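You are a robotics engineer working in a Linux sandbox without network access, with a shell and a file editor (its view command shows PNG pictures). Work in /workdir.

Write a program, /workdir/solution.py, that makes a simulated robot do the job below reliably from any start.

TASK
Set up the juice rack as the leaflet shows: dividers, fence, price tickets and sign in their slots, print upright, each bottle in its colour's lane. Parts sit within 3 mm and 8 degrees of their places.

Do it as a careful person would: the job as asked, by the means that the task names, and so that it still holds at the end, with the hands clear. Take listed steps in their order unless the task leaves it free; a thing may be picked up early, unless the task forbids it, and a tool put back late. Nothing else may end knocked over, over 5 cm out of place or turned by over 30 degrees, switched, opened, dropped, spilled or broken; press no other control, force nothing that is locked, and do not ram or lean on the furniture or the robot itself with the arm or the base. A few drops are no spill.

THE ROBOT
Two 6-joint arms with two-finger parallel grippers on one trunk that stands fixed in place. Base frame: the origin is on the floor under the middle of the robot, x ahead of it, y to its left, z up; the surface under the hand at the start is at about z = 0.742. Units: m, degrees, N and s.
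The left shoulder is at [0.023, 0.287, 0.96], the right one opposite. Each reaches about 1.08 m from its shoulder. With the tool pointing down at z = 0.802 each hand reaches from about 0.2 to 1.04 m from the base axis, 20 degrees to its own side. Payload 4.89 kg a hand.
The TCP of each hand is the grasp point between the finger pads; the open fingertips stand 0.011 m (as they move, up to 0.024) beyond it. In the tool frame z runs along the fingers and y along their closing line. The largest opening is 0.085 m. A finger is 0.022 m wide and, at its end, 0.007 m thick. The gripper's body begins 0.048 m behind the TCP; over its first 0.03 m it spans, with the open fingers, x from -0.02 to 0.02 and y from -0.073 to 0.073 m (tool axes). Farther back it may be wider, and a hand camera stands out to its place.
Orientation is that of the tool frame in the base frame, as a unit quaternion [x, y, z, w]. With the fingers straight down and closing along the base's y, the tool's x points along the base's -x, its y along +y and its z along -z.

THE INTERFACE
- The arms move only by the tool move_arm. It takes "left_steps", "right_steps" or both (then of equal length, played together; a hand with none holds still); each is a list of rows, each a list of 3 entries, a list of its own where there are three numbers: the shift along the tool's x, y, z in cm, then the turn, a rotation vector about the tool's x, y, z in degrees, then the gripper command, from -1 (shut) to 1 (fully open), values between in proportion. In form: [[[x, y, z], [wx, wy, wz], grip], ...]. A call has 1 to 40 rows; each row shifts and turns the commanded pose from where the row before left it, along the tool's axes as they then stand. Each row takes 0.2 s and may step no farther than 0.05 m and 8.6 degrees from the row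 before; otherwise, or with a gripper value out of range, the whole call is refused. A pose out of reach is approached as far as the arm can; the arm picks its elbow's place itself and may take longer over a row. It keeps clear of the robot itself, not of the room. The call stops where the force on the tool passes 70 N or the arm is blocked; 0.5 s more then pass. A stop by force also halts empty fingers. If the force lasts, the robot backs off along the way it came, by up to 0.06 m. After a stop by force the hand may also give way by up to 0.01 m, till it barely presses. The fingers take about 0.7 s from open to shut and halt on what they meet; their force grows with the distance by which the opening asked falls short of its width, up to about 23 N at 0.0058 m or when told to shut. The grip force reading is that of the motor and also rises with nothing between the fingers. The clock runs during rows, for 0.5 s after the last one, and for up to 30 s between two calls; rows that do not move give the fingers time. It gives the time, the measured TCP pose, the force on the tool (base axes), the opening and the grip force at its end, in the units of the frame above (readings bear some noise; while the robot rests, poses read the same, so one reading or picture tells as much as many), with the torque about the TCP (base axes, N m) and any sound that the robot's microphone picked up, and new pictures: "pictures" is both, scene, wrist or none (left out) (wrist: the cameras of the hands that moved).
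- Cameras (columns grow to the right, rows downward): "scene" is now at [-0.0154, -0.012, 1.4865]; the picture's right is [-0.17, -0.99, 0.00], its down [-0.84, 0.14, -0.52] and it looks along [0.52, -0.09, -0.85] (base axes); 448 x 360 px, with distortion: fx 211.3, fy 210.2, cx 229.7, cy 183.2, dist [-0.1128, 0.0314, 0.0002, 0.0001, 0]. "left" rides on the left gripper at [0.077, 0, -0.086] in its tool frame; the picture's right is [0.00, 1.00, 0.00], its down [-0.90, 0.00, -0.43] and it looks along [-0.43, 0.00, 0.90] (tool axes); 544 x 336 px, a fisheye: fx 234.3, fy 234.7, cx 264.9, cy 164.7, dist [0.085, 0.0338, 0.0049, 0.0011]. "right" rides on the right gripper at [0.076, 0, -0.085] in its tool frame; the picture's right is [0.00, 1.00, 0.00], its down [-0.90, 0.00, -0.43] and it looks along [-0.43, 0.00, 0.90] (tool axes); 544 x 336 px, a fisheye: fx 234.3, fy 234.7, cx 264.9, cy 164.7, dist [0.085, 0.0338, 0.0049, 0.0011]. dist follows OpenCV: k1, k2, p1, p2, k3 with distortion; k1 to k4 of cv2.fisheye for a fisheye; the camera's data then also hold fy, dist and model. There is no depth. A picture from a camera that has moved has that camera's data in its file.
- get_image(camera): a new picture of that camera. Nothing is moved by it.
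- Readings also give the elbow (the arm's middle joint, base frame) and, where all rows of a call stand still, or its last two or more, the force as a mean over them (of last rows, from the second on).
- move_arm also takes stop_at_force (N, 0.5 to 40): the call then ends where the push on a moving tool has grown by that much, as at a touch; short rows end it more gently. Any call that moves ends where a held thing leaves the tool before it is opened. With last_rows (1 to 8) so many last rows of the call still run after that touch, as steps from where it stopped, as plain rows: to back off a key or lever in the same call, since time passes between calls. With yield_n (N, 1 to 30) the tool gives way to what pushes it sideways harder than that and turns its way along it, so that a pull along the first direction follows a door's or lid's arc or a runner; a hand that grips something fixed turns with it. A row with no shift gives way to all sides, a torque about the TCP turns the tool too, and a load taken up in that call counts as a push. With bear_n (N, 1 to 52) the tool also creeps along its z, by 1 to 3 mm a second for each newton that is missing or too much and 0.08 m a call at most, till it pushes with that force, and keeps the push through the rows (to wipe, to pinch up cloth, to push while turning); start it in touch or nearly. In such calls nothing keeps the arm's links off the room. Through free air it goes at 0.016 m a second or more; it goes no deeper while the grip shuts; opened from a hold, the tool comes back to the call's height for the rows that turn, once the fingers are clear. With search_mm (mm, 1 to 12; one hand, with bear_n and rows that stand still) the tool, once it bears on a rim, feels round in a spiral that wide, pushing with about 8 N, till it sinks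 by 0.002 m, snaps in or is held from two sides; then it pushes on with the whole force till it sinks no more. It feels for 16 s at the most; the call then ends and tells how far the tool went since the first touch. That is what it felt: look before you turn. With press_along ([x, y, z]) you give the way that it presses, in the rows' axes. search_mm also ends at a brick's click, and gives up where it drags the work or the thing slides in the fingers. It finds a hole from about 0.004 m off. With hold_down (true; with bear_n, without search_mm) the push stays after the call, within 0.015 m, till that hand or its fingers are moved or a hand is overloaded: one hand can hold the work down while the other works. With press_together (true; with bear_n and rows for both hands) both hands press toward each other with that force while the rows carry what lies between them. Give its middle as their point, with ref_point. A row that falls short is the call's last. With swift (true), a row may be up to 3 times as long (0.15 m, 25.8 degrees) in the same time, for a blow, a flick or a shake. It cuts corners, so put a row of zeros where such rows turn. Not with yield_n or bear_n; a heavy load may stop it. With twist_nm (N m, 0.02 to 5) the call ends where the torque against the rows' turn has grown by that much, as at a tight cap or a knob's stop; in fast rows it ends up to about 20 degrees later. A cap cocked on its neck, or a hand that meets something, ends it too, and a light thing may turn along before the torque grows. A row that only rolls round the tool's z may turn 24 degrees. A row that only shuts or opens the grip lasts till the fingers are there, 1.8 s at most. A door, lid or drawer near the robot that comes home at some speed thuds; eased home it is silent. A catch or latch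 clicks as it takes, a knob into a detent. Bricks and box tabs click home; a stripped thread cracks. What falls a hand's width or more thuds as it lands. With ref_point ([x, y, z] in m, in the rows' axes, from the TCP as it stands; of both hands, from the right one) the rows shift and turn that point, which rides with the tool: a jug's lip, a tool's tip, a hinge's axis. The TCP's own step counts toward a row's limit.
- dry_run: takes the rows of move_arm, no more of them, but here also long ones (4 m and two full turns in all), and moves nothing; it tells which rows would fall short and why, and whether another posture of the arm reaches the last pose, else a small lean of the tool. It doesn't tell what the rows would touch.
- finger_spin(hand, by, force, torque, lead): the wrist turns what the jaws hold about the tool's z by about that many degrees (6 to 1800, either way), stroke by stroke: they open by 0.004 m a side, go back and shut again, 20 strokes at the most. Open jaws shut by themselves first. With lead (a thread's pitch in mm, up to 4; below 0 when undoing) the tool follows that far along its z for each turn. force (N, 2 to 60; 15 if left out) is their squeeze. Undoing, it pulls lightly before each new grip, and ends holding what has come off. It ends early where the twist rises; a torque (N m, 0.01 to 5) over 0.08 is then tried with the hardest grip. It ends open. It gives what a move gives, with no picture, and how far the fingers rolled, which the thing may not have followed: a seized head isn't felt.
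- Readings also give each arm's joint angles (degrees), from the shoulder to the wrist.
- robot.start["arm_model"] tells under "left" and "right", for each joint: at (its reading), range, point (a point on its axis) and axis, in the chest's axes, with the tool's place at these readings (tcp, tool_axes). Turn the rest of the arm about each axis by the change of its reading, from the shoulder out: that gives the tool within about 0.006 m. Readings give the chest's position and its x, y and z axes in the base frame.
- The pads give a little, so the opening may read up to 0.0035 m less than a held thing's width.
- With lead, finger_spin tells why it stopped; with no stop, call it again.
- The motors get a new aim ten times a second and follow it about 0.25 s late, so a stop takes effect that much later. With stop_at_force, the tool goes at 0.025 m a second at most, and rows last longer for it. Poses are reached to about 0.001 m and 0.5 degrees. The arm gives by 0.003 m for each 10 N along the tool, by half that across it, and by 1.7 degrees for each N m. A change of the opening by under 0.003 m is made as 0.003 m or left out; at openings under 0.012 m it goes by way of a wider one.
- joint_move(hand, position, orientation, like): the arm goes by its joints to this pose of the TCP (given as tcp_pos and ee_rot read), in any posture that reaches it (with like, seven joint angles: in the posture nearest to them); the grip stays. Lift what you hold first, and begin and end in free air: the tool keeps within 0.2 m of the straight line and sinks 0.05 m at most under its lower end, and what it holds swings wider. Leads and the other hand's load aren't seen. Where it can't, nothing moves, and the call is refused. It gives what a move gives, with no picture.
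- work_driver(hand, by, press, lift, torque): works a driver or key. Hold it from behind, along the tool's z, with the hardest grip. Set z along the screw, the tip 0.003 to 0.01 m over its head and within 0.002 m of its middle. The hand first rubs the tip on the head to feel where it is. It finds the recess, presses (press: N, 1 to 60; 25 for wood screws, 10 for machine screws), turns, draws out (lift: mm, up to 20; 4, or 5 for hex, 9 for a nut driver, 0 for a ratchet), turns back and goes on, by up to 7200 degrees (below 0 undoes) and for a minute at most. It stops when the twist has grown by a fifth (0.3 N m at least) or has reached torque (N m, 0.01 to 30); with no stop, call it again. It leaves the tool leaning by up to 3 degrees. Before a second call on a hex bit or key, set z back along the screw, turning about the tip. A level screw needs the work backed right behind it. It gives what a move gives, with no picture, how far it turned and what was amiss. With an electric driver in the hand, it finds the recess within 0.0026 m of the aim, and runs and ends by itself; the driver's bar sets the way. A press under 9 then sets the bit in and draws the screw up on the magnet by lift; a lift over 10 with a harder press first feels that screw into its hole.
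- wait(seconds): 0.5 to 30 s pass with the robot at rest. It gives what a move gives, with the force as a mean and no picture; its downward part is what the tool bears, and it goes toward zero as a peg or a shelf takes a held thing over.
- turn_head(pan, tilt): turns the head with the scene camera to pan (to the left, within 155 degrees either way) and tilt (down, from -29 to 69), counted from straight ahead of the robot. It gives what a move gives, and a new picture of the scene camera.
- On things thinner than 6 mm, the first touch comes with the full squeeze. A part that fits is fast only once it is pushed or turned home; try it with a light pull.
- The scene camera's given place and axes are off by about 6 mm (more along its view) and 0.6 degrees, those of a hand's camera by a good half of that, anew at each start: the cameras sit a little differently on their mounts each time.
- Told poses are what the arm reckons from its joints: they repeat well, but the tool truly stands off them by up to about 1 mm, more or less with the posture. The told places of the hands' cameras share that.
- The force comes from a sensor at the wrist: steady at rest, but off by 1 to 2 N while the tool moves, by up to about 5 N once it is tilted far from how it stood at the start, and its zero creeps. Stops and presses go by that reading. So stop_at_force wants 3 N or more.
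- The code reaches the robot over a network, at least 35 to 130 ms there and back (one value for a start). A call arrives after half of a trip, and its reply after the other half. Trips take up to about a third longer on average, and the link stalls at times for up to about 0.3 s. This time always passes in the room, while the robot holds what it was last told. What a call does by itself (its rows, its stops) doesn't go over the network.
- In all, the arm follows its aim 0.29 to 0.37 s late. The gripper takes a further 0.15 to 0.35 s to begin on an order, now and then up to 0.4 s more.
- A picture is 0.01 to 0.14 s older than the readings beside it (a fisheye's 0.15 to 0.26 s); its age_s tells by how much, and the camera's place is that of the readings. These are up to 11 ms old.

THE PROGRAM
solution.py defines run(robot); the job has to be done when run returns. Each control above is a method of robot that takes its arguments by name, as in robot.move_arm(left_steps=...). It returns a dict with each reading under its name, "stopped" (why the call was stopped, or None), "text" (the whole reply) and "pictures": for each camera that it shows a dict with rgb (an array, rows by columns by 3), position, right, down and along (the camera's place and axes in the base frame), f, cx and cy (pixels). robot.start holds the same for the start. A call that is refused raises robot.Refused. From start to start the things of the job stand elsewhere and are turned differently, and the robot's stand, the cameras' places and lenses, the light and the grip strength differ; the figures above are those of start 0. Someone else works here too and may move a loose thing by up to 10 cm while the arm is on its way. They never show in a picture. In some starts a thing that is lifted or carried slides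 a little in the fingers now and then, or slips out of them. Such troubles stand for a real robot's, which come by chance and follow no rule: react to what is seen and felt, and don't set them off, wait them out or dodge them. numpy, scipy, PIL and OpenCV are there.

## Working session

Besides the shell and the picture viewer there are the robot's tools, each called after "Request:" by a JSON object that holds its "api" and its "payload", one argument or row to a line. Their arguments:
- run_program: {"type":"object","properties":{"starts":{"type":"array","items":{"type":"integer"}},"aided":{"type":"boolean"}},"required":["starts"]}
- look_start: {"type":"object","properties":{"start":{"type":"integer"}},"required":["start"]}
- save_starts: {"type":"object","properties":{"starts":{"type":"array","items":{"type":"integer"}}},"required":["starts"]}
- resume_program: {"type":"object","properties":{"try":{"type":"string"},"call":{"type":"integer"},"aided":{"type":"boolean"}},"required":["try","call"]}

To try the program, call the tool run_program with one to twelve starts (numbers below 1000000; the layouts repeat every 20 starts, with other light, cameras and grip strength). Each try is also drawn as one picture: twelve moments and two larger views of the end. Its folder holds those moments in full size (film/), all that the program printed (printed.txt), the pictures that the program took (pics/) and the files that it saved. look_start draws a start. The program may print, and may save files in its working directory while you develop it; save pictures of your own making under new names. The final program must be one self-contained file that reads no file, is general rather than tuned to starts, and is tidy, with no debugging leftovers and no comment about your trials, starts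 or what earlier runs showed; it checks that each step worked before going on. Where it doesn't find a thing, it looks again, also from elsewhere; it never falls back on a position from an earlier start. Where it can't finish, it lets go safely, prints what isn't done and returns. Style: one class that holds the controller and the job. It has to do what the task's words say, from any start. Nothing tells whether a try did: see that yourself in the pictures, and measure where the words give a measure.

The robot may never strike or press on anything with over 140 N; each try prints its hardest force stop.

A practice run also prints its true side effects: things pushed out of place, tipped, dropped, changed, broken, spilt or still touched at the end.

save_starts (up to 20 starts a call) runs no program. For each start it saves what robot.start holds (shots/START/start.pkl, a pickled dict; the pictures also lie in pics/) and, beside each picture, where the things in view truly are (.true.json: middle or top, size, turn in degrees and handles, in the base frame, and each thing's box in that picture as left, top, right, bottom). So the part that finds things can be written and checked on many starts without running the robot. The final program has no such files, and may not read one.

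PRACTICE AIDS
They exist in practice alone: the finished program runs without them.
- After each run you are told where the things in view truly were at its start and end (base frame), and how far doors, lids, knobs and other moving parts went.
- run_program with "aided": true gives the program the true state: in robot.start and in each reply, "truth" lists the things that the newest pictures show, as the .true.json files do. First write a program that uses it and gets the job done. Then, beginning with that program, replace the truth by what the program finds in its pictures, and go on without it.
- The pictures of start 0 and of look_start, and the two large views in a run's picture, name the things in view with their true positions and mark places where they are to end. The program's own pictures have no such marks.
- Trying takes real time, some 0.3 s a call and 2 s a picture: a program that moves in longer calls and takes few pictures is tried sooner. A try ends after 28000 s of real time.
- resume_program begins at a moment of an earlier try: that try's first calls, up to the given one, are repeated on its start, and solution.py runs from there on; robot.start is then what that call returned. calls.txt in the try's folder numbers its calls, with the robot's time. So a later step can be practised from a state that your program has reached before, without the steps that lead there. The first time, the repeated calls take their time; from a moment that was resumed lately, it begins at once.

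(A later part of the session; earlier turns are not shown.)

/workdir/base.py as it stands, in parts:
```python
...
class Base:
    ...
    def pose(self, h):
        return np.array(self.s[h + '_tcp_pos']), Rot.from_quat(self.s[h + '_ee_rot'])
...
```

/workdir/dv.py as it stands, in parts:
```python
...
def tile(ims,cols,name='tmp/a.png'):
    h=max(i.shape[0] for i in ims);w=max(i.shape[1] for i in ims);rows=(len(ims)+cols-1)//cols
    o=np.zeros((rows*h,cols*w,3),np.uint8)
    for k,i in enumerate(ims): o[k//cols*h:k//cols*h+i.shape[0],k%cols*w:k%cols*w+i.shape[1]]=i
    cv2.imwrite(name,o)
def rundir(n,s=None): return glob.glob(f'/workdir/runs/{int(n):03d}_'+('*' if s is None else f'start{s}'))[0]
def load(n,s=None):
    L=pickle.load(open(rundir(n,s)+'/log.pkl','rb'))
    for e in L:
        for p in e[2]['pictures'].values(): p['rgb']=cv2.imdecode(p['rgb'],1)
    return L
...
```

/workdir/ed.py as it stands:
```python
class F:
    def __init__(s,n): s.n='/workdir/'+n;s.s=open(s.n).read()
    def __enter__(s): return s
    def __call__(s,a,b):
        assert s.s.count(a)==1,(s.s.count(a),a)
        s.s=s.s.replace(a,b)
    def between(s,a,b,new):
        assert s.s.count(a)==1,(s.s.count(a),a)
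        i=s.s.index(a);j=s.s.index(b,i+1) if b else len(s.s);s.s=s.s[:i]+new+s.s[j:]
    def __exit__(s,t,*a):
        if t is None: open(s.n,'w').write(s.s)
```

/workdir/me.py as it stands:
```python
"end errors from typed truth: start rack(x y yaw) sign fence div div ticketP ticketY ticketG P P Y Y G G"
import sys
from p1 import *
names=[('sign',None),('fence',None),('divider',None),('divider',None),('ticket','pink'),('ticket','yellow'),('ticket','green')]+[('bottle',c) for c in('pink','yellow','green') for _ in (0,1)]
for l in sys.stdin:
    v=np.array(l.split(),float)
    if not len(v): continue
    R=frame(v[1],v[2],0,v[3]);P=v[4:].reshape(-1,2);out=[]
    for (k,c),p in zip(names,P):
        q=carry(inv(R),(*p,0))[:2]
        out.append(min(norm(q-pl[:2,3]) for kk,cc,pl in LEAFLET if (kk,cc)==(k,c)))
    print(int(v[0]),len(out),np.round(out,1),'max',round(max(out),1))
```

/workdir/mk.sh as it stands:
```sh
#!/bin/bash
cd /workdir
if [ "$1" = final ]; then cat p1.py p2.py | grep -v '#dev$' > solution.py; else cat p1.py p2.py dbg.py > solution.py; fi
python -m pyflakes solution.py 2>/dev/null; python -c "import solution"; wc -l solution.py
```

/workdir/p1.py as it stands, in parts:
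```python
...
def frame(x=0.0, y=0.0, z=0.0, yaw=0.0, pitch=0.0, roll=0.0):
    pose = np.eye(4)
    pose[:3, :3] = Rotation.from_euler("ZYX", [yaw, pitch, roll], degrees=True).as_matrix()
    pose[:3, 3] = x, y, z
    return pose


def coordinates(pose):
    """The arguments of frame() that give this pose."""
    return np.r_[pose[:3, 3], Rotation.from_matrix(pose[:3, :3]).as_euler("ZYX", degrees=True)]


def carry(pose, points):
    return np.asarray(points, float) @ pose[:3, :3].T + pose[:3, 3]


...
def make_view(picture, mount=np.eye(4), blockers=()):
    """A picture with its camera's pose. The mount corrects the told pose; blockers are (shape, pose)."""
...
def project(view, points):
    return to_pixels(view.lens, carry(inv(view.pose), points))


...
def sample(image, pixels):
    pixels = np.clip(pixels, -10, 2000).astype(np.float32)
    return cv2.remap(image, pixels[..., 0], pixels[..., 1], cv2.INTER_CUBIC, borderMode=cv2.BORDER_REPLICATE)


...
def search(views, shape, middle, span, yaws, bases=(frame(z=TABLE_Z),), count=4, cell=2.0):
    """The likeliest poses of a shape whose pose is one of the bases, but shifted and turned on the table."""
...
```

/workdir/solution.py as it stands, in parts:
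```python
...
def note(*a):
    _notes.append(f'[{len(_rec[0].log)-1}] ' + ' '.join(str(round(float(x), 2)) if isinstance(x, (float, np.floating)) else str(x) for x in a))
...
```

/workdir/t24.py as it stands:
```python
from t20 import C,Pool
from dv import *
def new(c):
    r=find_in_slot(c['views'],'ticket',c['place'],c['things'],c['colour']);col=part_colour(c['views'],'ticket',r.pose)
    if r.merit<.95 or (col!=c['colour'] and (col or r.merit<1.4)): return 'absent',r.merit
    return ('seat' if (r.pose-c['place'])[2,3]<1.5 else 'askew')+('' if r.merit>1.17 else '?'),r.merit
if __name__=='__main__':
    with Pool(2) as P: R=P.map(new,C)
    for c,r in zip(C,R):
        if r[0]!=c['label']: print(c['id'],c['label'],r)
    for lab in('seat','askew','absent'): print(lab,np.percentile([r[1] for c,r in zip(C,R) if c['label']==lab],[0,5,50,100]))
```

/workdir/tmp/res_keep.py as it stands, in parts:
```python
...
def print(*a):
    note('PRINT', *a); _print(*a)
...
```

```bash
cd /workdir; python me.py <<E | awk '{print $1,$NF}' | tr '\n' ';'
90 652 -15 171 641 -86 660 32 620 -20 679 -29 722 43 663 53 603 60 706 -63 715 -9 645 -53 653 1 586 -43 594 10
91 510 -1 -174 519 -72 505 48 482 -13 541 -7 562 74 503 67 443 61 574 -32 568 23 508 15 514 -39 455 -46 450 8
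92 585 -76 22 559 -10 603 -121 609 -57 553 -79 555 -162 610 -140 666 -117 535 -114 516 -63 572 -42 592 -92 627 -19 647 -70
93 464 -53 -172 473 -124 458 -5 435 -66 495 -58 514 23 455 15 395 8 528 -82 522 -29 462 -36 469 -91 410 -98 403 -44
94 493 -40 -11 507 30 484 -88 524 -37 465 -25 421 -96 480 -108 539 -119 441 8 431 -45 500 -3 490 -57 549 -67 559 -15
95 359 -20 -15 377 49 346 -67 390 -19 332 -4 283 -70 341 -85 399 -101 296 -21 310 32 368 17 354 -36 426 1 413 -53
96 508 -81 26 477 -17 529 -124 531 -59 477 -86 484 -169 538 -143 592 -116 438 -73 462 -121 515 -96 491 -48 570 -70 545 -21
97 578 -78 146 539 -137 606 -38 548 -69 598 -102 667 -54 616 -21 566 11 608 -142 637 -97 587 -64 557 -107 537 -30 509 -76
98 397 23 161 374 -45 412 69 365 24 422 5 476 69 419 88 361 106 458 19 442 -32 384 -12 402 38 344 59 328 6
99 550 -86 155 520 -151 571 -42 519 -81 574 -107 634 -49 580 -23 526 2 589 -145 610 -95 534 -120 558 -70 482 -94 502 -45
E
echo; awk -F'[][]' '$2>=235' runs/036_start89/notes.txt | grep -v "STOP\|TEXT\|seek" | tr -s ' ' | cut -c1-110; echo; awk -F'[][]' '$2>=200 || ($2>18 && $2<30)' runs/036_start93/notes.txt | grep -v "STOP\|TEXT\|track\|survey" | tr -s ' '| cut -c1-110 | head -60
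```

```text
90 1.7;91 1.8;92 1.4;93 2.5;94 1.7;95 1.6;96 1.4;97 2.2;98 1.9;99 2.4;
[236] width 2.9
[239] track rack [-0. -0.56 -0.17 -0.04] 0.59 0.69
[241] track rack [-0.02 0.03 -0.36 -0.04] 0.61 0.65
[241] above None [ 3.96 29.56] [0.0, 0.2, 0.2] None 0
[242] floor None [5.01 0.26] [0.7, -0.2, 1.0] None 0
[243] end True [0.91 0.46] [0.4, 1.4, -0.3] None 0
[244] down True [ 6.13 -6.24] [0.6, 1.0, 0.9] None 0
[249] track rack [ 1.04 -0.07 -0.45 -0.08] 0.37 0.58
[251] check [ 0.52 -0.34 0.08 0.11 -0. 2.48] 0.57 0.45 True None None
[251] PRINT sign: it is not seen sitting in its place
[253] survey rack [448.75 -63.97 740.14 -89.86 0. 0. ] 0.19 0.29
[255] survey rack [ 448.98 -116.69 741.97 -86.66 0. 0. ] 0.53 0.7
[261] holder [417.91 68.82 742.05 179.89 0. 0. ] 0.44
[261] sign [-1.33 -0.84 12.85 0.01 0.01 5.23] 0.43 0.12 None
[263] track rack [-0.06 0.09 -0.26 -0.1 ] 0.2 0.48
[265] check [-0.45 -0.6 0.01 0.29 0. -0.33] 0.66 0.44 True None None
[337] sign grip 6.0 [ 0. -0.39 72.24 0. 0. 0.33] 27.75
[339] sign seen [ 0.61 0.37 0. -0.5 0. -0.09] 0.57 0.07 None
[341] width 2.9

[20] calib left [0.8, 0.84, 0.75, 0.63] [ 0.82 -0.69 -5.72 -0. -0.04 -0.18] [ 463.05 -53.49 741.94 -172.56 0. 
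[26] holder [412.12 150.96 742.13 2.35 0. 0. ] 0.71
[26] divider [-0.24 -1.21 0.06 0.04 0. -1.27] 0.57 0.53 None
[26] divider [ 0. -1.1 0.06 -0.06 -0. -1.16] 0.84 0.8 None
[26] fence [ 1.22 0.04 2.7 -0.01 -1.75 -0.03] 0.8 0.73 None
[26] sign [ 0.1 1.02 0.06 0.08 -0. 0.83] 0.67 0.53 None
[26] ticket [ 0.45 0.01 5.5 0.01 -0.01 -1. ] 0.6 0.48 None
[26] ticket [ 0.09 1.17 0.04 0. -0. 1.52] 0.72 0.58 green
[26] ticket [ 0.09 0.54 -0. 0.01 0. 0.92] 0.74 0.6 yellow
[26] divider grip 6.0 [ 0. -1.2 60.22 0. 0. 1.27] 13.61
[28] divider seen [ 0.16 0.2 0. -0.18 0. 0.13] 0.9 0.54 None
[203] above None [ 3.79 18.72] [0.4, 1.1, 0.2] None 0
[204] floor None [4.33 0.56] [1.2, 1.4, 0.7] None 0
[205] end True [-0.79 0.71] [-0.8, 0.9, -0.1] None 0
[206] down True [ 2.64 -3.54] [0.0, 0.6, -0.5] None 0
[213] check [ 0.73 1.18 0.08 0.01 -0. 5.48] 0.58 0.49 True yellow None
[213] PRINT pink ticket: no pink ticket is in sight
[223] holder [412.18 150.11 742.09 2.13 0. 0. ] 0.56
[223] sign [-0.09 -0.65 0.02 0.06 0. -0.62] 0.66 0.51 None
[223] ticket [-0.06 1.07 0.04 0. -0. 1.56] 0.59 0.51 pink
[223] ticket [ 0.75 -1.13 0.04 0.02 0. -1.59] 0.28 0.0 None
[223] ticket [ 1.11 0.5 9.96 -0.01 0. -10.58] 0.34 0.16 None
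[231] seek [454.1 27.1 758. ] <88>
[239] seek [412.18 150.11 758. ] <190> [ 296.87 99.32 744.81 -179.24 -2.74 2.2 ] None
[247] seek [463.39 -53.63 758. ] <0>
[255] seek [343.5 -19. 758. ] <154>
[263] seek [583.5 -19. 758. ] <104>
[271] seek [343.5 171. 758. ] <161>
[279] seek [583.5 171. 758. ] <115>
[287] seek [ 343.5 -209. 758. ] <0>
[295] seek [ 583.5 -209. 758. ] <100>
[295] pink ticket grip 6.0 [ 0. 1.26 52.22 0. 0. -1.56] 11.87
[297] pink ticket seen [-0.04 0.34 0. 0.01 0. -0.26] 0.83 0.19 pink
[299] width 1.9
[304] above None [ 4.19 19.77] [1.1, 0.6, 0.1] None 0
[305] floor None [3.55 0.29] [0.9, 0.9, 1.1] None 0
[306] end True [-0.54 0.51] [0.1, 0.1, -0.4] None 0
[307] down True [ 2.87 -3.83] [0.5, 1.1, -0.3] None 0
[314] check [ 0.05 -0.01 5.48 0.02 0.02 5.09] 0.6 0.48 False pink None
[314] PRINT pink ticket: it is not seen sitting in its place
[322] holder [412.22 150.14 742.17 2.1 0. 0. ] 0.52
[322] sign [-0.04 -0.63 0.03 0.01 0. -0.65] 0.62 0.49 None
[322] ticket [ 0.34 0.74 -0. 0.02 0. -0.4 ] 0.29 0.13 None
[322] ticket [-2.46 -0.05 5.1 -0.01 10.9 0.59] 0.34 0.0 None
[322] ticket [ 1.59 0.48 9.96 -0.01 0.01 -10.34] 0.34 0.16 None
[326] check [ 0.02 -0.11 -0.03 0.05 -0. 4.6 ] 0.62 0.54 True pink None
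[326] sign grip 6.0 [ 0. -0.76 72.23 0. 0. 0.65] 31.94
[328] sign seen [-0.19 0.21 -0. 0.1 0. -0.01] 0.85 0.06 None
[330] width 2.7
[335] above None [ 4.21 30.88] [0.5, 0.1, 0.0] None 0
[336] floor None [ 4.32 -0.22] [0.7, 0.3, 1.4] None 0
[337] end True [0.17 0.18] [0.3, -0.3, 0.0] None 0
[338] down True [ 5.28 -6.82] [-2.6, 0.6, 0.2] None 0
[345] check [ 0.33 0.84 0.08 -0.17 0. 0.36] 0.74 0.63 True None None
```

```bash
cd /workdir && python - <<'E'
import glob,re,numpy as np
for f in sorted(glob.glob('runs/0*_start*/notes.txt')):
    for l in open(f):
        m=re.search(r'\[(\d+)\] +(check|divider|fence|sign|ticket) \[(.*?)\] ([\d.]+) ([\d.-]+) (.*)',l)
        if not m: continue
        c=np.array(m[3].split(),float)
        if len(c)==6 and c[2]>1.5 and abs(c[4])<1 and float(m[4])+float(m[5])>.95:
            t=re.search(r'TRUE \[(.*?)\]',l)
            if t and np.linalg.norm(np.array(t[1].split(),float))>20: continue
            print(f[5:16],m[1],m[2],c[[2,5]],round(float(m[4])+float(m[5]),2),m[6][:55])
E
```

```text
013_start11 13 sign [ 7.05 -2.54] 1.38 None
016_start18 15 divider [ 5.51 -0.86] 1.33 None
017_start21 17 divider [ 5.49 -3.92] 1.29 None
017_start22 15 sign [ 6.94 -2.23] 1.39 None
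017_start30 222 check [5.53 1.71] 1.23 False yellow None
022_start0/ 158 sign [ 6.86 -1.5 ] 1.4 None
022_start11 15 sign [ 7.01 -2.43] 1.27 None
022_start11 49 sign [ 7.09 -2.63] 1.34 None
022_start11 83 sign [ 7.1  -2.58] 1.4 None
022_start11 127 sign [ 7.06 -2.61] 1.44 None
022_start11 161 sign [ 7.07 -2.51] 1.39 None
022_start11 195 sign [ 7.05 -2.45] 1.3 None
022_start11 229 sign [ 7.09 -2.45] 1.42 None
022_start11 301 sign [ 7.06 -2.47] 1.34 None
022_start11 335 sign [ 7.08 -2.53] 1.33 None
022_start11 369 sign [ 7.03 -2.56] 1.35 None
022_start14 169 divider [ 9.97 -6.05] 1.03 None
022_start3/ 168 ticket [ 9.96 -4.85] 1.27 pink
022_start4/ 231 ticket [ 5.45 -3.45] 1.46 green
022_start5/ 304 ticket [10.   -1.33] 1.03 pink
022_start5/ 376 ticket [5.49 4.48] 1.1 pink
022_start7/ 15 ticket [ 5.46 -3.12] 1.49 green
022_start7/ 69 ticket [ 5.46 -3.31] 1.4 green
022_start7/ 423 ticket [ 5.48 -0.82] 1.35 pink
022_start9/ 62 divider [ 5.48 -0.98] 1.41 None
026_start43 149 ticket [9.97 1.02] 1.34 pink
026_start44 224 ticket [ 5.48 -3.32] 1.45 green
026_start49 143 fence [ 9.99 -0.4 ] 1.22 None
026_start49 157 fence [ 9.99 -0.5 ] 1.22 None
026_start49 171 fence [9.99 4.77] 1.18 None
026_start51 422 check [7.08 3.93] 1.26 False None TRUE [-0.6 -0.4  0. ] 0 [0.853, 0.923]
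026_start57 24 divider [ 5.52 -0.79] 1.59 None
028_start62 26 ticket [ 5.46 -1.14] 1.12 pink
033_start11 583 check [10.05 -2.67] 0.97 False None TRUE [-2.9  0.4 14. ] 0 [0.761, 0.827]
035_start89 208 check [5.5  4.72] 1.36 False None TRUE [-0.1 -1.1  0. ] 5 [0.747, 0.789]
036_start93 26 ticket [ 5.5 -1. ] 1.08 None
036_start93 314 check [5.48 5.09] 1.08 False pink None
```

```bash
cd /workdir && python - <<'E'
from ed import F
with F('p1.py') as r:
    r('guesses + [frame(z=depth / 2), frame(z=depth - 1)]','guesses + [frame(z=depth - 1)]')
with F('p2.py') as r:
    r('sits = (result.pose - place)[2, 3] < 1.5','sits = (result.pose - place)[2, 3] < 1.5 and abs(coordinates(result.pose)[5]) < 8')
import glob,re,numpy as np
A=[]
for f in sorted(glob.glob('runs/02[6-9]_start*/notes.txt')+glob.glob('runs/03*_start*/notes.txt')):
    for l in open(f):
        m=re.search(r'\[(\d+)\] +check \[(.*?)\] ([\d.]+) ([\d.-]+) True',l)
        if m and float(m[3])+float(m[4])>1.17: A.append(abs(float(m[2].split()[5])))
print(len(A),np.sort(A)[-8:])
E
./mk.sh; OMP_NUM_THREADS=1 python mkt.py | head -1; OMP_NUM_THREADS=1 python t24.py
```

```text
694 [6.01 6.05 6.13 6.15 6.19 6.24 6.35 6.37]
1337 solution.py
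214 110
(35, 89, 292) seat ('askew', np.float64(1.6365183449562437))
(35, 89, 369) seat ('askew', np.float64(2.01841633900126))
seat [1.46 2.1  2.73 3.36]
askew [2.38 2.45 2.6  3.17]
absent [-1.91 -1.65 -1.36  0.07]
```

```bash
cd /workdir && ./mk.sh final; awk 'length>120{print FILENAME": "FNR": "length}' solution.py; grep -c "note(\|truth\|#dev" solution.py; cp p1.py tmp/p1_v36.py; cp p2.py tmp/p2_v36.py; cp solution.py tmp/final_v36.py
```

```text
1267 solution.py
0
```

Request:
{"api": "run_program", "payload": {
  "starts": [100,101,102,103,104,105,106,107,108,109]
}}

```text
start 100: the program ran to its end; ended at 607 s after 252 calls; force stops 0; side effects: none; picture: runs/037_start100/film.png
truly, at the start (base frame, m): grey juice rack middle [0.497, -0.022, 0.804], turned -6.0 degrees; red sign middle [0.469, 0.215, 0.781], turned 0.0 degrees; clear fence middle [0.469, 0.17, 0.779], turned 0.0 degrees; white divider middle [0.507, 0.125, 0.775], turned 0.0 degrees; white divider middle [0.394, 0.125, 0.775], turned 0.0 degrees; pink price ticket middle [0.304, 0.125, 0.767], turned 0.0 degrees; yellow price ticket middle [0.324, 0.215, 0.767], turned 0.0 degrees; green price ticket middle [0.324, 0.17, 0.767], turned 0.0 degrees; pink juice bottle middle [0.458, -0.16, 0.803], turned -105.0 degrees; pink juice bottle middle [0.335, -0.23, 0.803], turned -96.0 degrees; yellow juice bottle middle [0.398, -0.228, 0.803], turned -88.0 degrees; yellow juice bottle middle [0.332, -0.164, 0.803], turned -62.0 degrees; green juice bottle middle [0.461, -0.225, 0.803], turned -71.0 degrees; green juice bottle middle [0.395, -0.162, 0.803], turned -79.0 degrees; silver stem middle [0.55, 0.438, 0.796], turned 90.0 degrees; red ticket holder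 middle [0.522, 0.382, 0.766], turned 180.0 degrees
truly, at the end (base frame, m): grey juice rack middle [0.497, -0.022, 0.804], turned -6.0 degrees; red sign middle [0.506, 0.048, 0.888], turned -6.0 degrees; clear fence middle [0.492, -0.071, 0.78], turned -6.0 degrees; white divider middle [0.528, -0.017, 0.776], turned 84.0 degrees; white divider middle [0.469, -0.01, 0.776], turned 84.0 degrees; pink price ticket middle [0.43, -0.084, 0.768], turned -6.0 degrees; yellow price ticket middle [0.49, -0.089, 0.768], turned -6.0 degrees; green price ticket middle [0.55, -0.098, 0.768], turned -6.0 degrees; pink juice bottle middle [0.436, -0.032, 0.815], turned -105.0 degrees; pink juice bottle middle [0.442, 0.022, 0.815], turned -96.0 degrees; yellow juice bottle middle [0.502, 0.016, 0.815], turned -88.0 degrees; yellow juice bottle middle [0.495, -0.038, 0.815], turned -62.0 degrees; green juice bottle middle [0.561, 0.009, 0.815], turned -71.0 degrees; green juice bottle middle [0.555, -0.045, 0.815], turned -79.0 degrees; silver stem middle [0.55, 0.438, 0.796], turned 90.0 degrees; yellow collar middle [0.497, 0.437, 0.762], turned 90.0 degrees

start 101: the program ran to its end; ended at 629 s after 258 calls; force stops 0; side effects: none; picture: runs/037_start101/film.png
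truly, at the start (base frame, m): grey juice rack middle [0.385, -0.03, 0.804], turned -22.0 degrees; red sign middle [0.469, 0.215, 0.781], turned 0.0 degrees; clear fence middle [0.469, 0.17, 0.779], turned 0.0 degrees; white divider middle [0.507, 0.125, 0.775], turned 0.0 degrees; white divider middle [0.394, 0.125, 0.775], turned 0.0 degrees; pink price ticket middle [0.304, 0.125, 0.767], turned 0.0 degrees; yellow price ticket middle [0.324, 0.215, 0.767], turned 0.0 degrees; green price ticket middle [0.324, 0.17, 0.767], turned 0.0 degrees; pink juice bottle middle [0.51, -0.19, 0.803], turned -107.0 degrees; pink juice bottle middle [0.383, -0.255, 0.803], turned -98.0 degrees; yellow juice bottle middle [0.446, -0.256, 0.803], turned -90.0 degrees; yellow juice bottle middle [0.384, -0.189, 0.803], turned -64.0 degrees; green juice bottle middle [0.509, -0.256, 0.803], turned -73.0 degrees; green juice bottle middle [0.447, -0.19, 0.803], turned -81.0 degrees; bottle tray middle [0.447, -0.223, 0.756], turned -90.0 degrees; orange t-shirt middle [0.631, -0.43, 0.762], its own corners (two of the hem, then the upper outer ends) [[0.58, -0.453, 0.743], [0.635, -0.424, 0.742], [0.663, -0.492, 0.741], [0.587, -0.315, 0.741]], the middle of its top edge [0.676, -0.395, 0.742], 22% lying open
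truly, at the end (base frame, m): grey juice rack middle [0.385, -0.03, 0.804], turned -22.0 degrees; red sign middle [0.412, 0.036, 0.888], turned -22.0 degrees; clear fence middle [0.367, -0.076, 0.78], turned -22.0 degrees; white divider middle [0.416, -0.033, 0.776], turned 68.0 degrees; white divider middle [0.36, -0.011, 0.776], turned 68.0 degrees; pink price ticket middle [0.303, -0.072, 0.768], turned -22.0 degrees; yellow price ticket middle [0.359, -0.094, 0.768], turned -22.0 degrees; green price ticket middle [0.415, -0.117, 0.768], turned -22.0 degrees; pink juice bottle middle [0.343, 0.027, 0.815], turned -107.0 degrees; pink juice bottle middle [0.323, -0.023, 0.815], turned -98.0 degrees; yellow juice bottle middle [0.377, -0.045, 0.815], turned -90.0 degrees; yellow juice bottle middle [0.399, 0.005, 0.815], turned -64.0 degrees; green juice bottle middle [0.434, -0.069, 0.815], turned -73.0 degrees; green juice bottle middle [0.454, -0.017, 0.815], turned -82.0 degrees; silver stem middle [0.55, 0.438, 0.796], turned 90.0 degrees; yellow collar middle [0.497, 0.437, 0.762], turned 90.0 degrees

start 102: the program ran to its end; ended at 590 s after 252 calls; force stops 0; side effects: none; picture: runs/037_start102/film.png
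truly, at the start (base frame, m): grey juice rack middle [0.539, -0.024, 0.804], turned 100.0 degrees; red sign middle [0.469, 0.215, 0.781], turned 0.0 degrees; clear fence middle [0.469, 0.17, 0.779], turned 0.0 degrees; white divider middle [0.507, 0.125, 0.775], turned 0.0 degrees; white divider middle [0.394, 0.125, 0.775], turned 0.0 degrees; pink price ticket middle [0.304, 0.125, 0.767], turned 0.0 degrees; yellow price ticket middle [0.324, 0.215, 0.767], turned 0.0 degrees; green price ticket middle [0.324, 0.17, 0.767], turned 0.0 degrees; pink juice bottle middle [0.476, -0.184, 0.803], turned -107.0 degrees; pink juice bottle middle [0.351, -0.251, 0.803], turned -98.0 degrees; yellow juice bottle middle [0.414, -0.251, 0.803], turned -90.0 degrees; yellow juice bottle middle [0.35, -0.185, 0.803], turned -64.0 degrees; green juice bottle middle [0.477, -0.25, 0.803], turned -73.0 degrees; green juice bottle middle [0.413, -0.185, 0.803], turned -81.0 degrees; grey parts holder middle [0.419, 0.17, 0.75], turned -90.0 degrees; orange t-shirt middle [0.631, -0.43, 0.762], its own corners (two of the hem, then the upper outer ends) [[0.581, -0.453, 0.743], [0.635, -0.424, 0.742], [0.664, -0.492, 0.741], [0.587, -0.315, 0.741]], the middle of its top edge [0.676, -0.395, 0.742], 22% lying open
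truly, at the end (base frame, m): grey juice rack middle [0.539, -0.024, 0.804], turned 100.0 degrees; red sign middle [0.469, -0.037, 0.888], turned -80.0 degrees; clear fence middle [0.587, -0.016, 0.78], turned -80.0 degrees; white divider middle [0.524, 0.004, 0.776], turned 10.0 degrees; white divider middle [0.535, -0.055, 0.776], turned 10.0 degrees; pink price ticket middle [0.617, -0.072, 0.768], turned -80.0 degrees; yellow price ticket middle [0.606, -0.012, 0.768], turned -80.0 degrees; green price ticket middle [0.596, 0.047, 0.768], turned -80.0 degrees; pink juice bottle middle [0.512, -0.091, 0.815], turned -107.0 degrees; pink juice bottle middle [0.566, -0.08, 0.815], turned -98.0 degrees; yellow juice bottle middle [0.555, -0.021, 0.815], turned -89.0 degrees; yellow juice bottle middle [0.502, -0.031, 0.815], turned -64.0 degrees; green juice bottle middle [0.491, 0.028, 0.815], turned -72.0 degrees; green juice bottle middle [0.544, 0.037, 0.815], turned -81.0 degrees; silver stem middle [0.55, 0.438, 0.796], turned 90.0 degrees; yellow collar middle [0.497, 0.437, 0.762], turned 90.0 degrees

start 103: the program ran to its end; ended at 603 s after 251 calls; force stops 0; side effects: none; picture: runs/037_start103/film.png
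truly, at the start (base frame, m): grey juice rack middle [0.451, -0.087, 0.804], turned 75.0 degrees; red sign middle [0.479, 0.16, 0.781], turned 3.0 degrees; clear fence middle [0.482, 0.115, 0.779], turned 3.0 degrees; white divider middle [0.522, 0.072, 0.775], turned 3.0 degrees; white divider middle [0.409, 0.067, 0.775], turned 3.0 degrees; pink price ticket middle [0.319, 0.063, 0.767], turned 3.0 degrees; yellow price ticket middle [0.335, 0.153, 0.767], turned 3.0 degrees; green price ticket middle [0.337, 0.109, 0.767], turned 3.0 degrees; pink juice bottle middle [0.532, -0.247, 0.803], turned -107.0 degrees; pink juice bottle middle [0.406, -0.313, 0.803], turned -98.0 degrees; yellow juice bottle middle [0.469, -0.313, 0.803], turned -90.0 degrees; yellow juice bottle middle [0.406, -0.247, 0.803], turned -64.0 degrees; green juice bottle middle [0.532, -0.313, 0.803], turned -73.0 degrees; green juice bottle middle [0.469, -0.247, 0.803], turned -81.0 degrees; orange t-shirt middle [0.681, -0.48, 0.762], its own corners (two of the hem, then the upper outer ends) [[0.63, -0.503, 0.743], [0.685, -0.474, 0.742], [0.713, -0.542, 0.741], [0.637, -0.365, 0.741]], the middle of its top edge [0.726, -0.445, 0.742], 22% lying open; grey parts holder middle [0.432, 0.113, 0.75], turned -87.0 degrees
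truly, at the end (base frame, m): grey juice rack middle [0.452, -0.087, 0.804], turned 75.0 degrees; red sign middle [0.383, -0.069, 0.888], turned 75.0 degrees; clear fence middle [0.498, -0.099, 0.78], turned 75.0 degrees; white divider middle [0.45, -0.056, 0.776], turned -15.0 degrees; white divider middle [0.435, -0.114, 0.776], turned -15.0 degrees; pink price ticket middle [0.503, -0.163, 0.768], turned 75.0 degrees; yellow price ticket middle [0.518, -0.105, 0.768], turned 75.0 degrees; green price ticket middle [0.533, -0.047, 0.768], turned 75.0 degrees; pink juice bottle middle [0.452, -0.151, 0.815], turned -110.0 degrees; pink juice bottle middle [0.4, -0.135, 0.815], turned -98.0 degrees; yellow juice bottle middle [0.468, -0.091, 0.815], turned -93.0 degrees; yellow juice bottle middle [0.416, -0.078, 0.815], turned -64.0 degrees; green juice bottle middle [0.483, -0.034, 0.815], turned -75.0 degrees; green juice bottle middle [0.431, -0.02, 0.815], turned -81.0 degrees; silver stem middle [0.6, 0.388, 0.796], turned 90.0 degrees; red ticket holder middle [0.572, 0.332, 0.766], turned 180.0 degrees

start 104: the program ran to its end; ended at 591 s after 252 calls; force stops 0; side effects: none; picture: runs/037_start104/film.png
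truly, at the start (base frame, m): grey juice rack middle [0.583, 0.001, 0.804], turned 169.0 degrees; red sign middle [0.588, 0.236, 0.781], turned -2.0 degrees; clear fence middle [0.587, 0.191, 0.779], turned -2.0 degrees; white divider middle [0.623, 0.145, 0.775], turned -2.0 degrees; white divider middle [0.51, 0.148, 0.775], turned -2.0 degrees; pink price ticket middle [0.42, 0.151, 0.767], turned -2.0 degrees; yellow price ticket middle [0.443, 0.241, 0.767], turned -2.0 degrees; green price ticket middle [0.442, 0.196, 0.767], turned -2.0 degrees; pink juice bottle middle [0.532, -0.147, 0.803], turned -107.0 degrees; pink juice bottle middle [0.406, -0.213, 0.803], turned -98.0 degrees; yellow juice bottle middle [0.469, -0.213, 0.803], turned -90.0 degrees; yellow juice bottle middle [0.406, -0.147, 0.803], turned -64.0 degrees; green juice bottle middle [0.532, -0.213, 0.803], turned -73.0 degrees; green juice bottle middle [0.469, -0.147, 0.803], turned -81.0 degrees; grey parts holder middle [0.537, 0.193, 0.75], turned -92.0 degrees; silver foot middle [0.564, 0.345, 0.761], turned 90.0 degrees
truly, at the end (base frame, m): grey juice rack middle [0.583, 0.001, 0.804], turned 169.0 degrees; red sign middle [0.57, -0.069, 0.888], turned -11.0 degrees; clear fence middle [0.593, 0.049, 0.78], turned -11.0 degrees; white divider middle [0.552, -0.002, 0.776], turned 79.0 degrees; white divider middle [0.611, -0.014, 0.776], turned 79.0 degrees; pink price ticket middle [0.655, 0.057, 0.768], turned -11.0 degrees; yellow price ticket middle [0.597, 0.069, 0.768], turned -11.0 degrees; green price ticket middle [0.537, 0.08, 0.768], turned -11.0 degrees; pink juice bottle middle [0.635, -0.048, 0.815], turned -107.0 degrees; pink juice bottle middle [0.645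, 0.006, 0.815], turned -98.0 degrees; yellow juice bottle middle [0.575, -0.035, 0.815], turned -90.0 degrees; yellow juice bottle middle [0.588, 0.017, 0.815], turned -64.0 degrees; green juice bottle middle [0.517, -0.025, 0.815], turned -72.0 degrees; green juice bottle middle [0.527, 0.029, 0.815], turned -81.0 degrees; silver stem middle [0.6, 0.488, 0.796], turned 90.0 degrees; yellow collar middle [0.547, 0.487, 0.762], turned 90.0 degrees

start 105: the program ran to its end; ended at 666 s after 272 calls; force stops 0; side effects: none; picture: runs/037_start105/film.png
truly, at the start (base frame, m): grey juice rack middle [0.44, -0.032, 0.804], turned -14.0 degrees; red sign middle [0.569, 0.202, 0.781], turned -2.0 degrees; clear fence middle [0.567, 0.157, 0.779], turned -2.0 degrees; white divider middle [0.604, 0.111, 0.775], turned -2.0 degrees; white divider middle [0.491, 0.114, 0.775], turned -2.0 degrees; pink price ticket middle [0.401, 0.117, 0.767], turned -2.0 degrees; yellow price ticket middle [0.424, 0.207, 0.767], turned -2.0 degrees; green price ticket middle [0.422, 0.162, 0.767], turned -2.0 degrees; pink juice bottle middle [0.573, -0.18, 0.803], turned -104.0 degrees; pink juice bottle middle [0.451, -0.252, 0.803], turned -95.0 degrees; yellow juice bottle middle [0.513, -0.249, 0.803], turned -87.0 degrees; yellow juice bottle middle [0.447, -0.187, 0.803], turned -61.0 degrees; green juice bottle middle [0.576, -0.246, 0.803], turned -70.0 degrees; green juice bottle middle [0.51, -0.183, 0.803], turned -78.0 degrees; grey parts holder middle [0.517, 0.159, 0.75], turned -92.0 degrees; silver foot middle [0.564, 0.295, 0.761], turned 90.0 degrees
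truly, at the end (base frame, m): grey juice rack middle [0.44, -0.032, 0.804], turned -14.0 degrees; red sign middle [0.458, 0.038, 0.888], turned -14.0 degrees; clear fence middle [0.429, -0.079, 0.78], turned -14.0 degrees; white divider middle [0.471, -0.03, 0.776], turned 76.0 degrees; white divider middle [0.413, -0.016, 0.776], turned 76.0 degrees; pink price ticket middle [0.367, -0.083, 0.768], turned -14.0 degrees; yellow price ticket middle [0.425, -0.097, 0.768], turned -14.0 degrees; green price ticket middle [0.482, -0.113, 0.768], turned -14.0 degrees; pink juice bottle middle [0.379, -0.034, 0.815], turned -104.0 degrees; pink juice bottle middle [0.391, 0.019, 0.815], turned -95.0 degrees; yellow juice bottle middle [0.449, 0.005, 0.815], turned -91.0 degrees; yellow juice bottle middle [0.437, -0.047, 0.815], turned -61.0 degrees; green juice bottle middle [0.495, -0.062, 0.815], turned -70.0 degrees; green juice bottle middle [0.509, -0.01, 0.815], turned -78.0 degrees; silver stem middle [0.6, 0.438, 0.796], turned 90.0 degrees; folded orange t-shirt middle [0.399, -0.425, 0.771], turned -89.0 degrees
fence: the fence left the fingers

start 106: the program ran to its end; ended at 1361 s after 498 calls; force stops 0; side effects: none; picture: runs/037_start106/film.png
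truly, at the start (base frame, m): grey juice rack middle [0.489, -0.109, 0.804], turned -2.0 degrees; red sign middle [0.626, 0.152, 0.781], turned -3.0 degrees; clear fence middle [0.624, 0.107, 0.779], turned -3.0 degrees; white divider middle [0.659, 0.06, 0.775], turned -3.0 degrees; white divider middle [0.546, 0.066, 0.775], turned -3.0 degrees; pink price ticket middle [0.457, 0.071, 0.767], turned -3.0 degrees; yellow price ticket middle [0.481, 0.16, 0.767], turned -3.0 degrees; green price ticket middle [0.479, 0.115, 0.767], turned -3.0 degrees; pink juice bottle middle [0.589, -0.239, 0.803], turned -107.0 degrees; pink juice bottle middle [0.463, -0.306, 0.803], turned -98.0 degrees; yellow juice bottle middle [0.526, -0.306, 0.803], turned -90.0 degrees; yellow juice bottle middle [0.463, -0.24, 0.803], turned -64.0 degrees; green juice bottle middle [0.589, -0.305, 0.803], turned -73.0 degrees; green juice bottle middle [0.526, -0.24, 0.803], turned -81.0 degrees; grey parts holder middle [0.574, 0.11, 0.75], turned -93.0 degrees; silver foot middle [0.614, 0.245, 0.761], turned 90.0 degrees
truly, at the end (base frame, m): grey juice rack middle [0.489, -0.109, 0.804], turned -2.0 degrees; red sign middle [0.492, -0.038, 0.888], turned -2.0 degrees; clear fence middle [0.488, -0.158, 0.78], turned -2.0 degrees; white divider middle [0.519, -0.101, 0.776], turned 89.0 degrees; white divider middle [0.46, -0.099, 0.776], turned 88.0 degrees; pink price ticket middle [0.427, -0.175, 0.768], turned -2.0 degrees; yellow price ticket middle [0.487, -0.176, 0.768], turned -2.0 degrees; green price ticket middle [0.547, -0.178, 0.768], turned 178.0 degrees; pink juice bottle middle [0.428, -0.124, 0.815], turned -107.0 degrees; pink juice bottle middle [0.429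, -0.069, 0.815], turned -98.0 degrees; yellow juice bottle middle [0.488, -0.125, 0.815], turned -90.0 degrees; yellow juice bottle middle [0.49, -0.072, 0.815], turned -64.0 degrees; green juice bottle middle [0.549, -0.127, 0.815], turned -73.0 degrees; green juice bottle middle [0.551, -0.074, 0.815], turned -81.0 degrees; silver stem middle [0.65, 0.388, 0.796], turned 90.0 degrees; yellow collar middle [0.597, 0.387, 0.762], turned 90.0 degrees
green ticket: the green ticket left the fingers
green ticket: the green ticket left the fingers
green ticket: the slot's end was not felt
green ticket: the green ticket left the fingers
green ticket: the hand met something on its way
green ticket: the hand met something on its way
green ticket: the green ticket had to be slid into the open first
yellow ticket: the yellow ticket left the fingers

start 107: the program ran to its end; ended at 819 s after 330 calls; force stops 0; side effects: none; picture: runs/037_start107/film.png
truly, at the start (base frame, m): grey juice rack middle [0.493, -0.001, 0.804], turned -88.0 degrees; red sign middle [0.497, 0.241, 0.781], turned -2.0 degrees; clear fence middle [0.495, 0.197, 0.779], turned -2.0 degrees; white divider middle [0.531, 0.15, 0.775], turned -2.0 degrees; white divider middle [0.418, 0.155, 0.775], turned -2.0 degrees; pink price ticket middle [0.328, 0.158, 0.767], turned -2.0 degrees; yellow price ticket middle [0.352, 0.247, 0.767], turned -2.0 degrees; green price ticket middle [0.35, 0.202, 0.767], turned -2.0 degrees; pink juice bottle middle [0.532, -0.147, 0.803], turned -107.0 degrees; pink juice bottle middle [0.406, -0.213, 0.803], turned -98.0 degrees; yellow juice bottle middle [0.469, -0.213, 0.803], turned -90.0 degrees; yellow juice bottle middle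 [0.406, -0.147, 0.803], turned -64.0 degrees; green juice bottle middle [0.532, -0.213, 0.803], turned -73.0 degrees; green juice bottle middle [0.469, -0.147, 0.803], turned -81.0 degrees; bottle tray middle [0.469, -0.18, 0.756], turned -90.0 degrees; folded orange t-shirt middle [0.399, -0.375, 0.771], turned -89.0 degrees
truly, at the end (base frame, m): grey juice rack middle [0.493, -0.002, 0.804], turned -88.0 degrees; red sign middle [0.565, 0.0, 0.888], turned -88.0 degrees; clear fence middle [0.445, -0.003, 0.78], turned -88.0 degrees; white divider middle [0.503, -0.031, 0.776], turned 2.0 degrees; white divider middle [0.502, 0.029, 0.776], turned 1.0 degrees; pink price ticket middle [0.423, 0.056, 0.768], turned -88.0 degrees; yellow price ticket middle [0.424, -0.003, 0.768], turned -88.0 degrees; green price ticket middle [0.426, -0.064, 0.768], turned 92.0 degrees; pink juice bottle middle [0.529, 0.059, 0.815], turned -107.0 degrees; pink juice bottle middle [0.475, 0.058, 0.815], turned -98.0 degrees; yellow juice bottle middle [0.476, -0.001, 0.815], turned -90.0 degrees; yellow juice bottle middle [0.532, 0.0, 0.815], turned -63.0 degrees; green juice bottle middle [0.478, -0.062, 0.815], turned -73.0 degrees; green juice bottle middle [0.533, -0.06, 0.815], turned -81.0 degrees; silver stem middle [0.6, 0.488, 0.796], turned 90.0 degrees; yellow collar middle [0.547, 0.487, 0.762], turned 90.0 degrees
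green ticket: the green ticket left the fingers

start 108: the program ran to its end; ended at 755 s after 311 calls; force stops 0; side effects: none; picture: runs/037_start108/film.png
truly, at the start (base frame, m): grey juice rack middle [0.371, 0.068, 0.804], turned 99.0 degrees; red sign middle [0.479, 0.308, 0.781], turned 1.0 degrees; clear fence middle [0.48, 0.263, 0.779], turned 1.0 degrees; white divider middle [0.519, 0.218, 0.775], turned 1.0 degrees; white divider middle [0.406, 0.216, 0.775], turned 1.0 degrees; pink price ticket middle [0.316, 0.214, 0.767], turned 1.0 degrees; yellow price ticket middle [0.334, 0.304, 0.767], turned 1.0 degrees; green price ticket middle [0.335, 0.259, 0.767], turned 1.0 degrees; pink juice bottle middle [0.482, -0.097, 0.803], turned -107.0 degrees; pink juice bottle middle [0.356, -0.163, 0.803], turned -98.0 degrees; yellow juice bottle middle [0.419, -0.163, 0.803], turned -90.0 degrees; yellow juice bottle middle [0.356, -0.097, 0.803], turned -64.0 degrees; green juice bottle middle [0.482, -0.163, 0.803], turned -73.0 degrees; green juice bottle middle [0.419, -0.097, 0.803], turned -81.0 degrees; price stand leaflet middle [0.79, 0.515, 0.873], turned -90.0 degrees; silver stem middle [0.55, 0.538, 0.796], turned 90.0 degrees
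truly, at the end (base frame, m): grey juice rack middle [0.372, 0.068, 0.804], turned 99.0 degrees; red sign middle [0.301, 0.056, 0.888], turned -81.0 degrees; clear fence middle [0.42, 0.075, 0.78], turned -81.0 degrees; white divider middle [0.358, 0.096, 0.776], turned 9.0 degrees; white divider middle [0.367, 0.037, 0.776], turned 9.0 degrees; pink price ticket middle [0.449, 0.019, 0.768], turned -81.0 degrees; yellow price ticket middle [0.44, 0.078, 0.768], turned -81.0 degrees; green price ticket middle [0.43, 0.138, 0.768], turned -81.0 degrees; pink juice bottle middle [0.344, 0.002, 0.815], turned -109.0 degrees; pink juice bottle middle [0.397, 0.011, 0.815], turned -98.0 degrees; yellow juice bottle middle [0.388, 0.07, 0.815], turned -90.0 degrees; yellow juice bottle middle [0.335, 0.062, 0.815], turned -64.0 degrees; green juice bottle middle [0.378, 0.13, 0.815], turned -72.0 degrees; green juice bottle middle [0.326, 0.121, 0.815], turned -81.0 degrees; silver stem middle [0.55, 0.538, 0.796], turned 90.0 degrees; red ticket holder middle [0.522, 0.482, 0.766], turned 180.0 degrees
fence: it is not seen sitting in its place
pink bottle: the pink bottle left the fingers
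green ticket: the green ticket left the fingers

start 109: the program ran to its end; ended at 630 s after 262 calls; force stops 0; side effects: none; picture: runs/037_start109/film.png
truly, at the start (base frame, m): grey juice rack middle [0.45, -0.117, 0.804], turned -87.0 degrees; red sign middle [0.469, 0.115, 0.781], turned 0.0 degrees; clear fence middle [0.469, 0.07, 0.779], turned 0.0 degrees; white divider middle [0.507, 0.025, 0.775], turned 0.0 degrees; white divider middle [0.394, 0.025, 0.775], turned 0.0 degrees; pink price ticket middle [0.304, 0.025, 0.767], turned 0.0 degrees; yellow price ticket middle [0.324, 0.115, 0.767], turned 0.0 degrees; green price ticket middle [0.324, 0.07, 0.767], turned 0.0 degrees; pink juice bottle middle [0.485, -0.286, 0.803], turned -111.0 degrees; pink juice bottle middle [0.355, -0.343, 0.803], turned -102.0 degrees; yellow juice bottle middle [0.418, -0.348, 0.803], turned -94.0 degrees; yellow juice bottle middle [0.359, -0.277, 0.803], turned -68.0 degrees; green juice bottle middle [0.481, -0.352, 0.803], turned -77.0 degrees; green juice bottle middle [0.422, -0.282, 0.803], turned -85.0 degrees; bottle tray middle [0.42, -0.315, 0.756], turned -94.0 degrees; silver foot middle [0.514, 0.195, 0.761], turned 90.0 degrees
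truly, at the end (base frame, m): grey juice rack middle [0.45, -0.117, 0.804], turned -87.0 degrees; red sign middle [0.521, -0.113, 0.888], turned -87.0 degrees; clear fence middle [0.402, -0.12, 0.78], turned -86.0 degrees; white divider middle [0.461, -0.146, 0.776], turned 3.0 degrees; white divider middle [0.457, -0.086, 0.776], turned 3.0 degrees; pink price ticket middle [0.378, -0.061, 0.768], turned -87.0 degrees; yellow price ticket middle [0.381, -0.121, 0.768], turned -87.0 degrees; green price ticket middle [0.385, -0.181, 0.768], turned -87.0 degrees; pink juice bottle middle [0.484, -0.056, 0.815], turned -111.0 degrees; pink juice bottle middle [0.43, -0.058, 0.815], turned -102.0 degrees; yellow juice bottle middle [0.488, -0.114, 0.815], turned -94.0 degrees; yellow juice bottle middle [0.433, -0.117, 0.815], turned -68.0 degrees; green juice bottle middle [0.437, -0.178, 0.815], turned -77.0 degrees; green juice bottle middle [0.491, -0.175, 0.815], turned -83.0 degrees; silver stem middle [0.55, 0.338, 0.796], turned 90.0 degrees; red ticket holder middle [0.522, 0.282, 0.766], turned -180.0 degrees
green bottle: the green bottle left the fingers
```

```bash
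cd /workdir; python me.py <<E | awk '{print $1,$NF}' | tr '\n' ';'
100 497 -22 -6 506 48 492 -71 528 -17 469 -10 430 -84 490 -89 550 -98 436 -32 442 22 502 16 495 -38 561 9 555 -45
101 385 -30 -22 412 36 367 -76 416 -33 360 -11 303 -72 359 -94 415 -117 343 27 323 -23 377 -45 399 5 434 -69 454 -17
102 539 -24 100 469 -37 587 -16 524 4 535 -55 617 -72 606 -12 596 47 512 -91 566 -80 555 -21 502 -31 491 28 544 37
103 452 -87 75 383 -69 498 -99 450 -56 435 -114 503 -163 518 -105 533 -47 452 -151 400 -135 468 -91 416 -78 483 -34 431 -20
104 583 1 169 570 -69 593 49 552 -2 611 -14 655 57 597 69 537 80 635 -48 645 6 575 -35 588 17 517 -25 527 29
105 440 -32 -14 458 38 429 -79 471 -30 413 -16 367 -83 425 -97 482 -113 379 -34 391 19 449 5 437 -47 495 -62 509 -10
106 489 -109 -2 492 -38 488 -158 519 -101 460 -99 427 -175 487 -176 547 -178 428 -124 429 -69 488 -125 490 -72 549 -127 551 -74
107 493 -2 -88 565 0 445 -3 503 -31 502 29 423 56 424 -3 426 -64 529 59 475 58 476 -1 532 0 478 -62 533 -60
108 372 68 99 301 56 420 75 358 96 367 37 449 19 440 78 430 138 344 2 397 11 388 70 335 62 378 130 326 121
109 450 -117 -87 521 -113 402 -120 461 -146 457 -86 378 -61 381 -121 385 -181 484 -56 430 -58 488 -114 433 -117 437 -178 491 -175
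E
cat > face.py <<'E'
"rectified ticket row and sign from the last pictures: args run, then start x y yaw ..."
from dv import *
n=sys.argv[1];A=np.array(sys.argv[2:],float).reshape(-1,4);ims=[]
for s,x,y,yaw in A:
    R=frame(x,y,742,yaw);V=[]
    for f in sorted(glob.glob(rundir(n,int(s))+'/pics/*t.png'))[-9:]:
        p=json.load(open(f[:-3]+'json'));p['rgb']=cv2.imread(f)[:,:,::-1];V.append(make_view(p))
    parts=[]
    for yy,z1,z0 in((70,185,122),(-69,52,12)):
        v=min(V[-2:] if yy>0 else V[:-5],key=lambda v:carry(inv(R),v.pose[:3,3])[1])
        gx,gz=np.meshgrid(np.arange(-95,95,.6),np.arange(z1,z0,-.6));im=sample(v.rgb,project(v,carry(R,np.stack([gx,0*gx+yy,gz],-1)))).clip(0,255)
        parts.append((255*(im/im.max())**.6).astype(np.uint8)[:,:,::-1])
    im=np.vstack(parts).copy();cv2.putText(im,str(int(s)),(3,16),0,.6,(0,255,255),2);ims.append(im)
tile(ims,4)
E
python face.py 37 100 497 -22 -6 101 385 -30 -22 102 539 -24 100 103 452 -87 75 104 583 1 169 105 440 -32 -14 106 489 -109 -2 107 493 -2 -88 108 372 68 99 109 450 -117 -87
```

```text
100 2.6;101 2.2;102 1.5;103 1.8;104 2.1;105 1.7;106 1.4;107 2.1;108 1.4;109 1.7;
```

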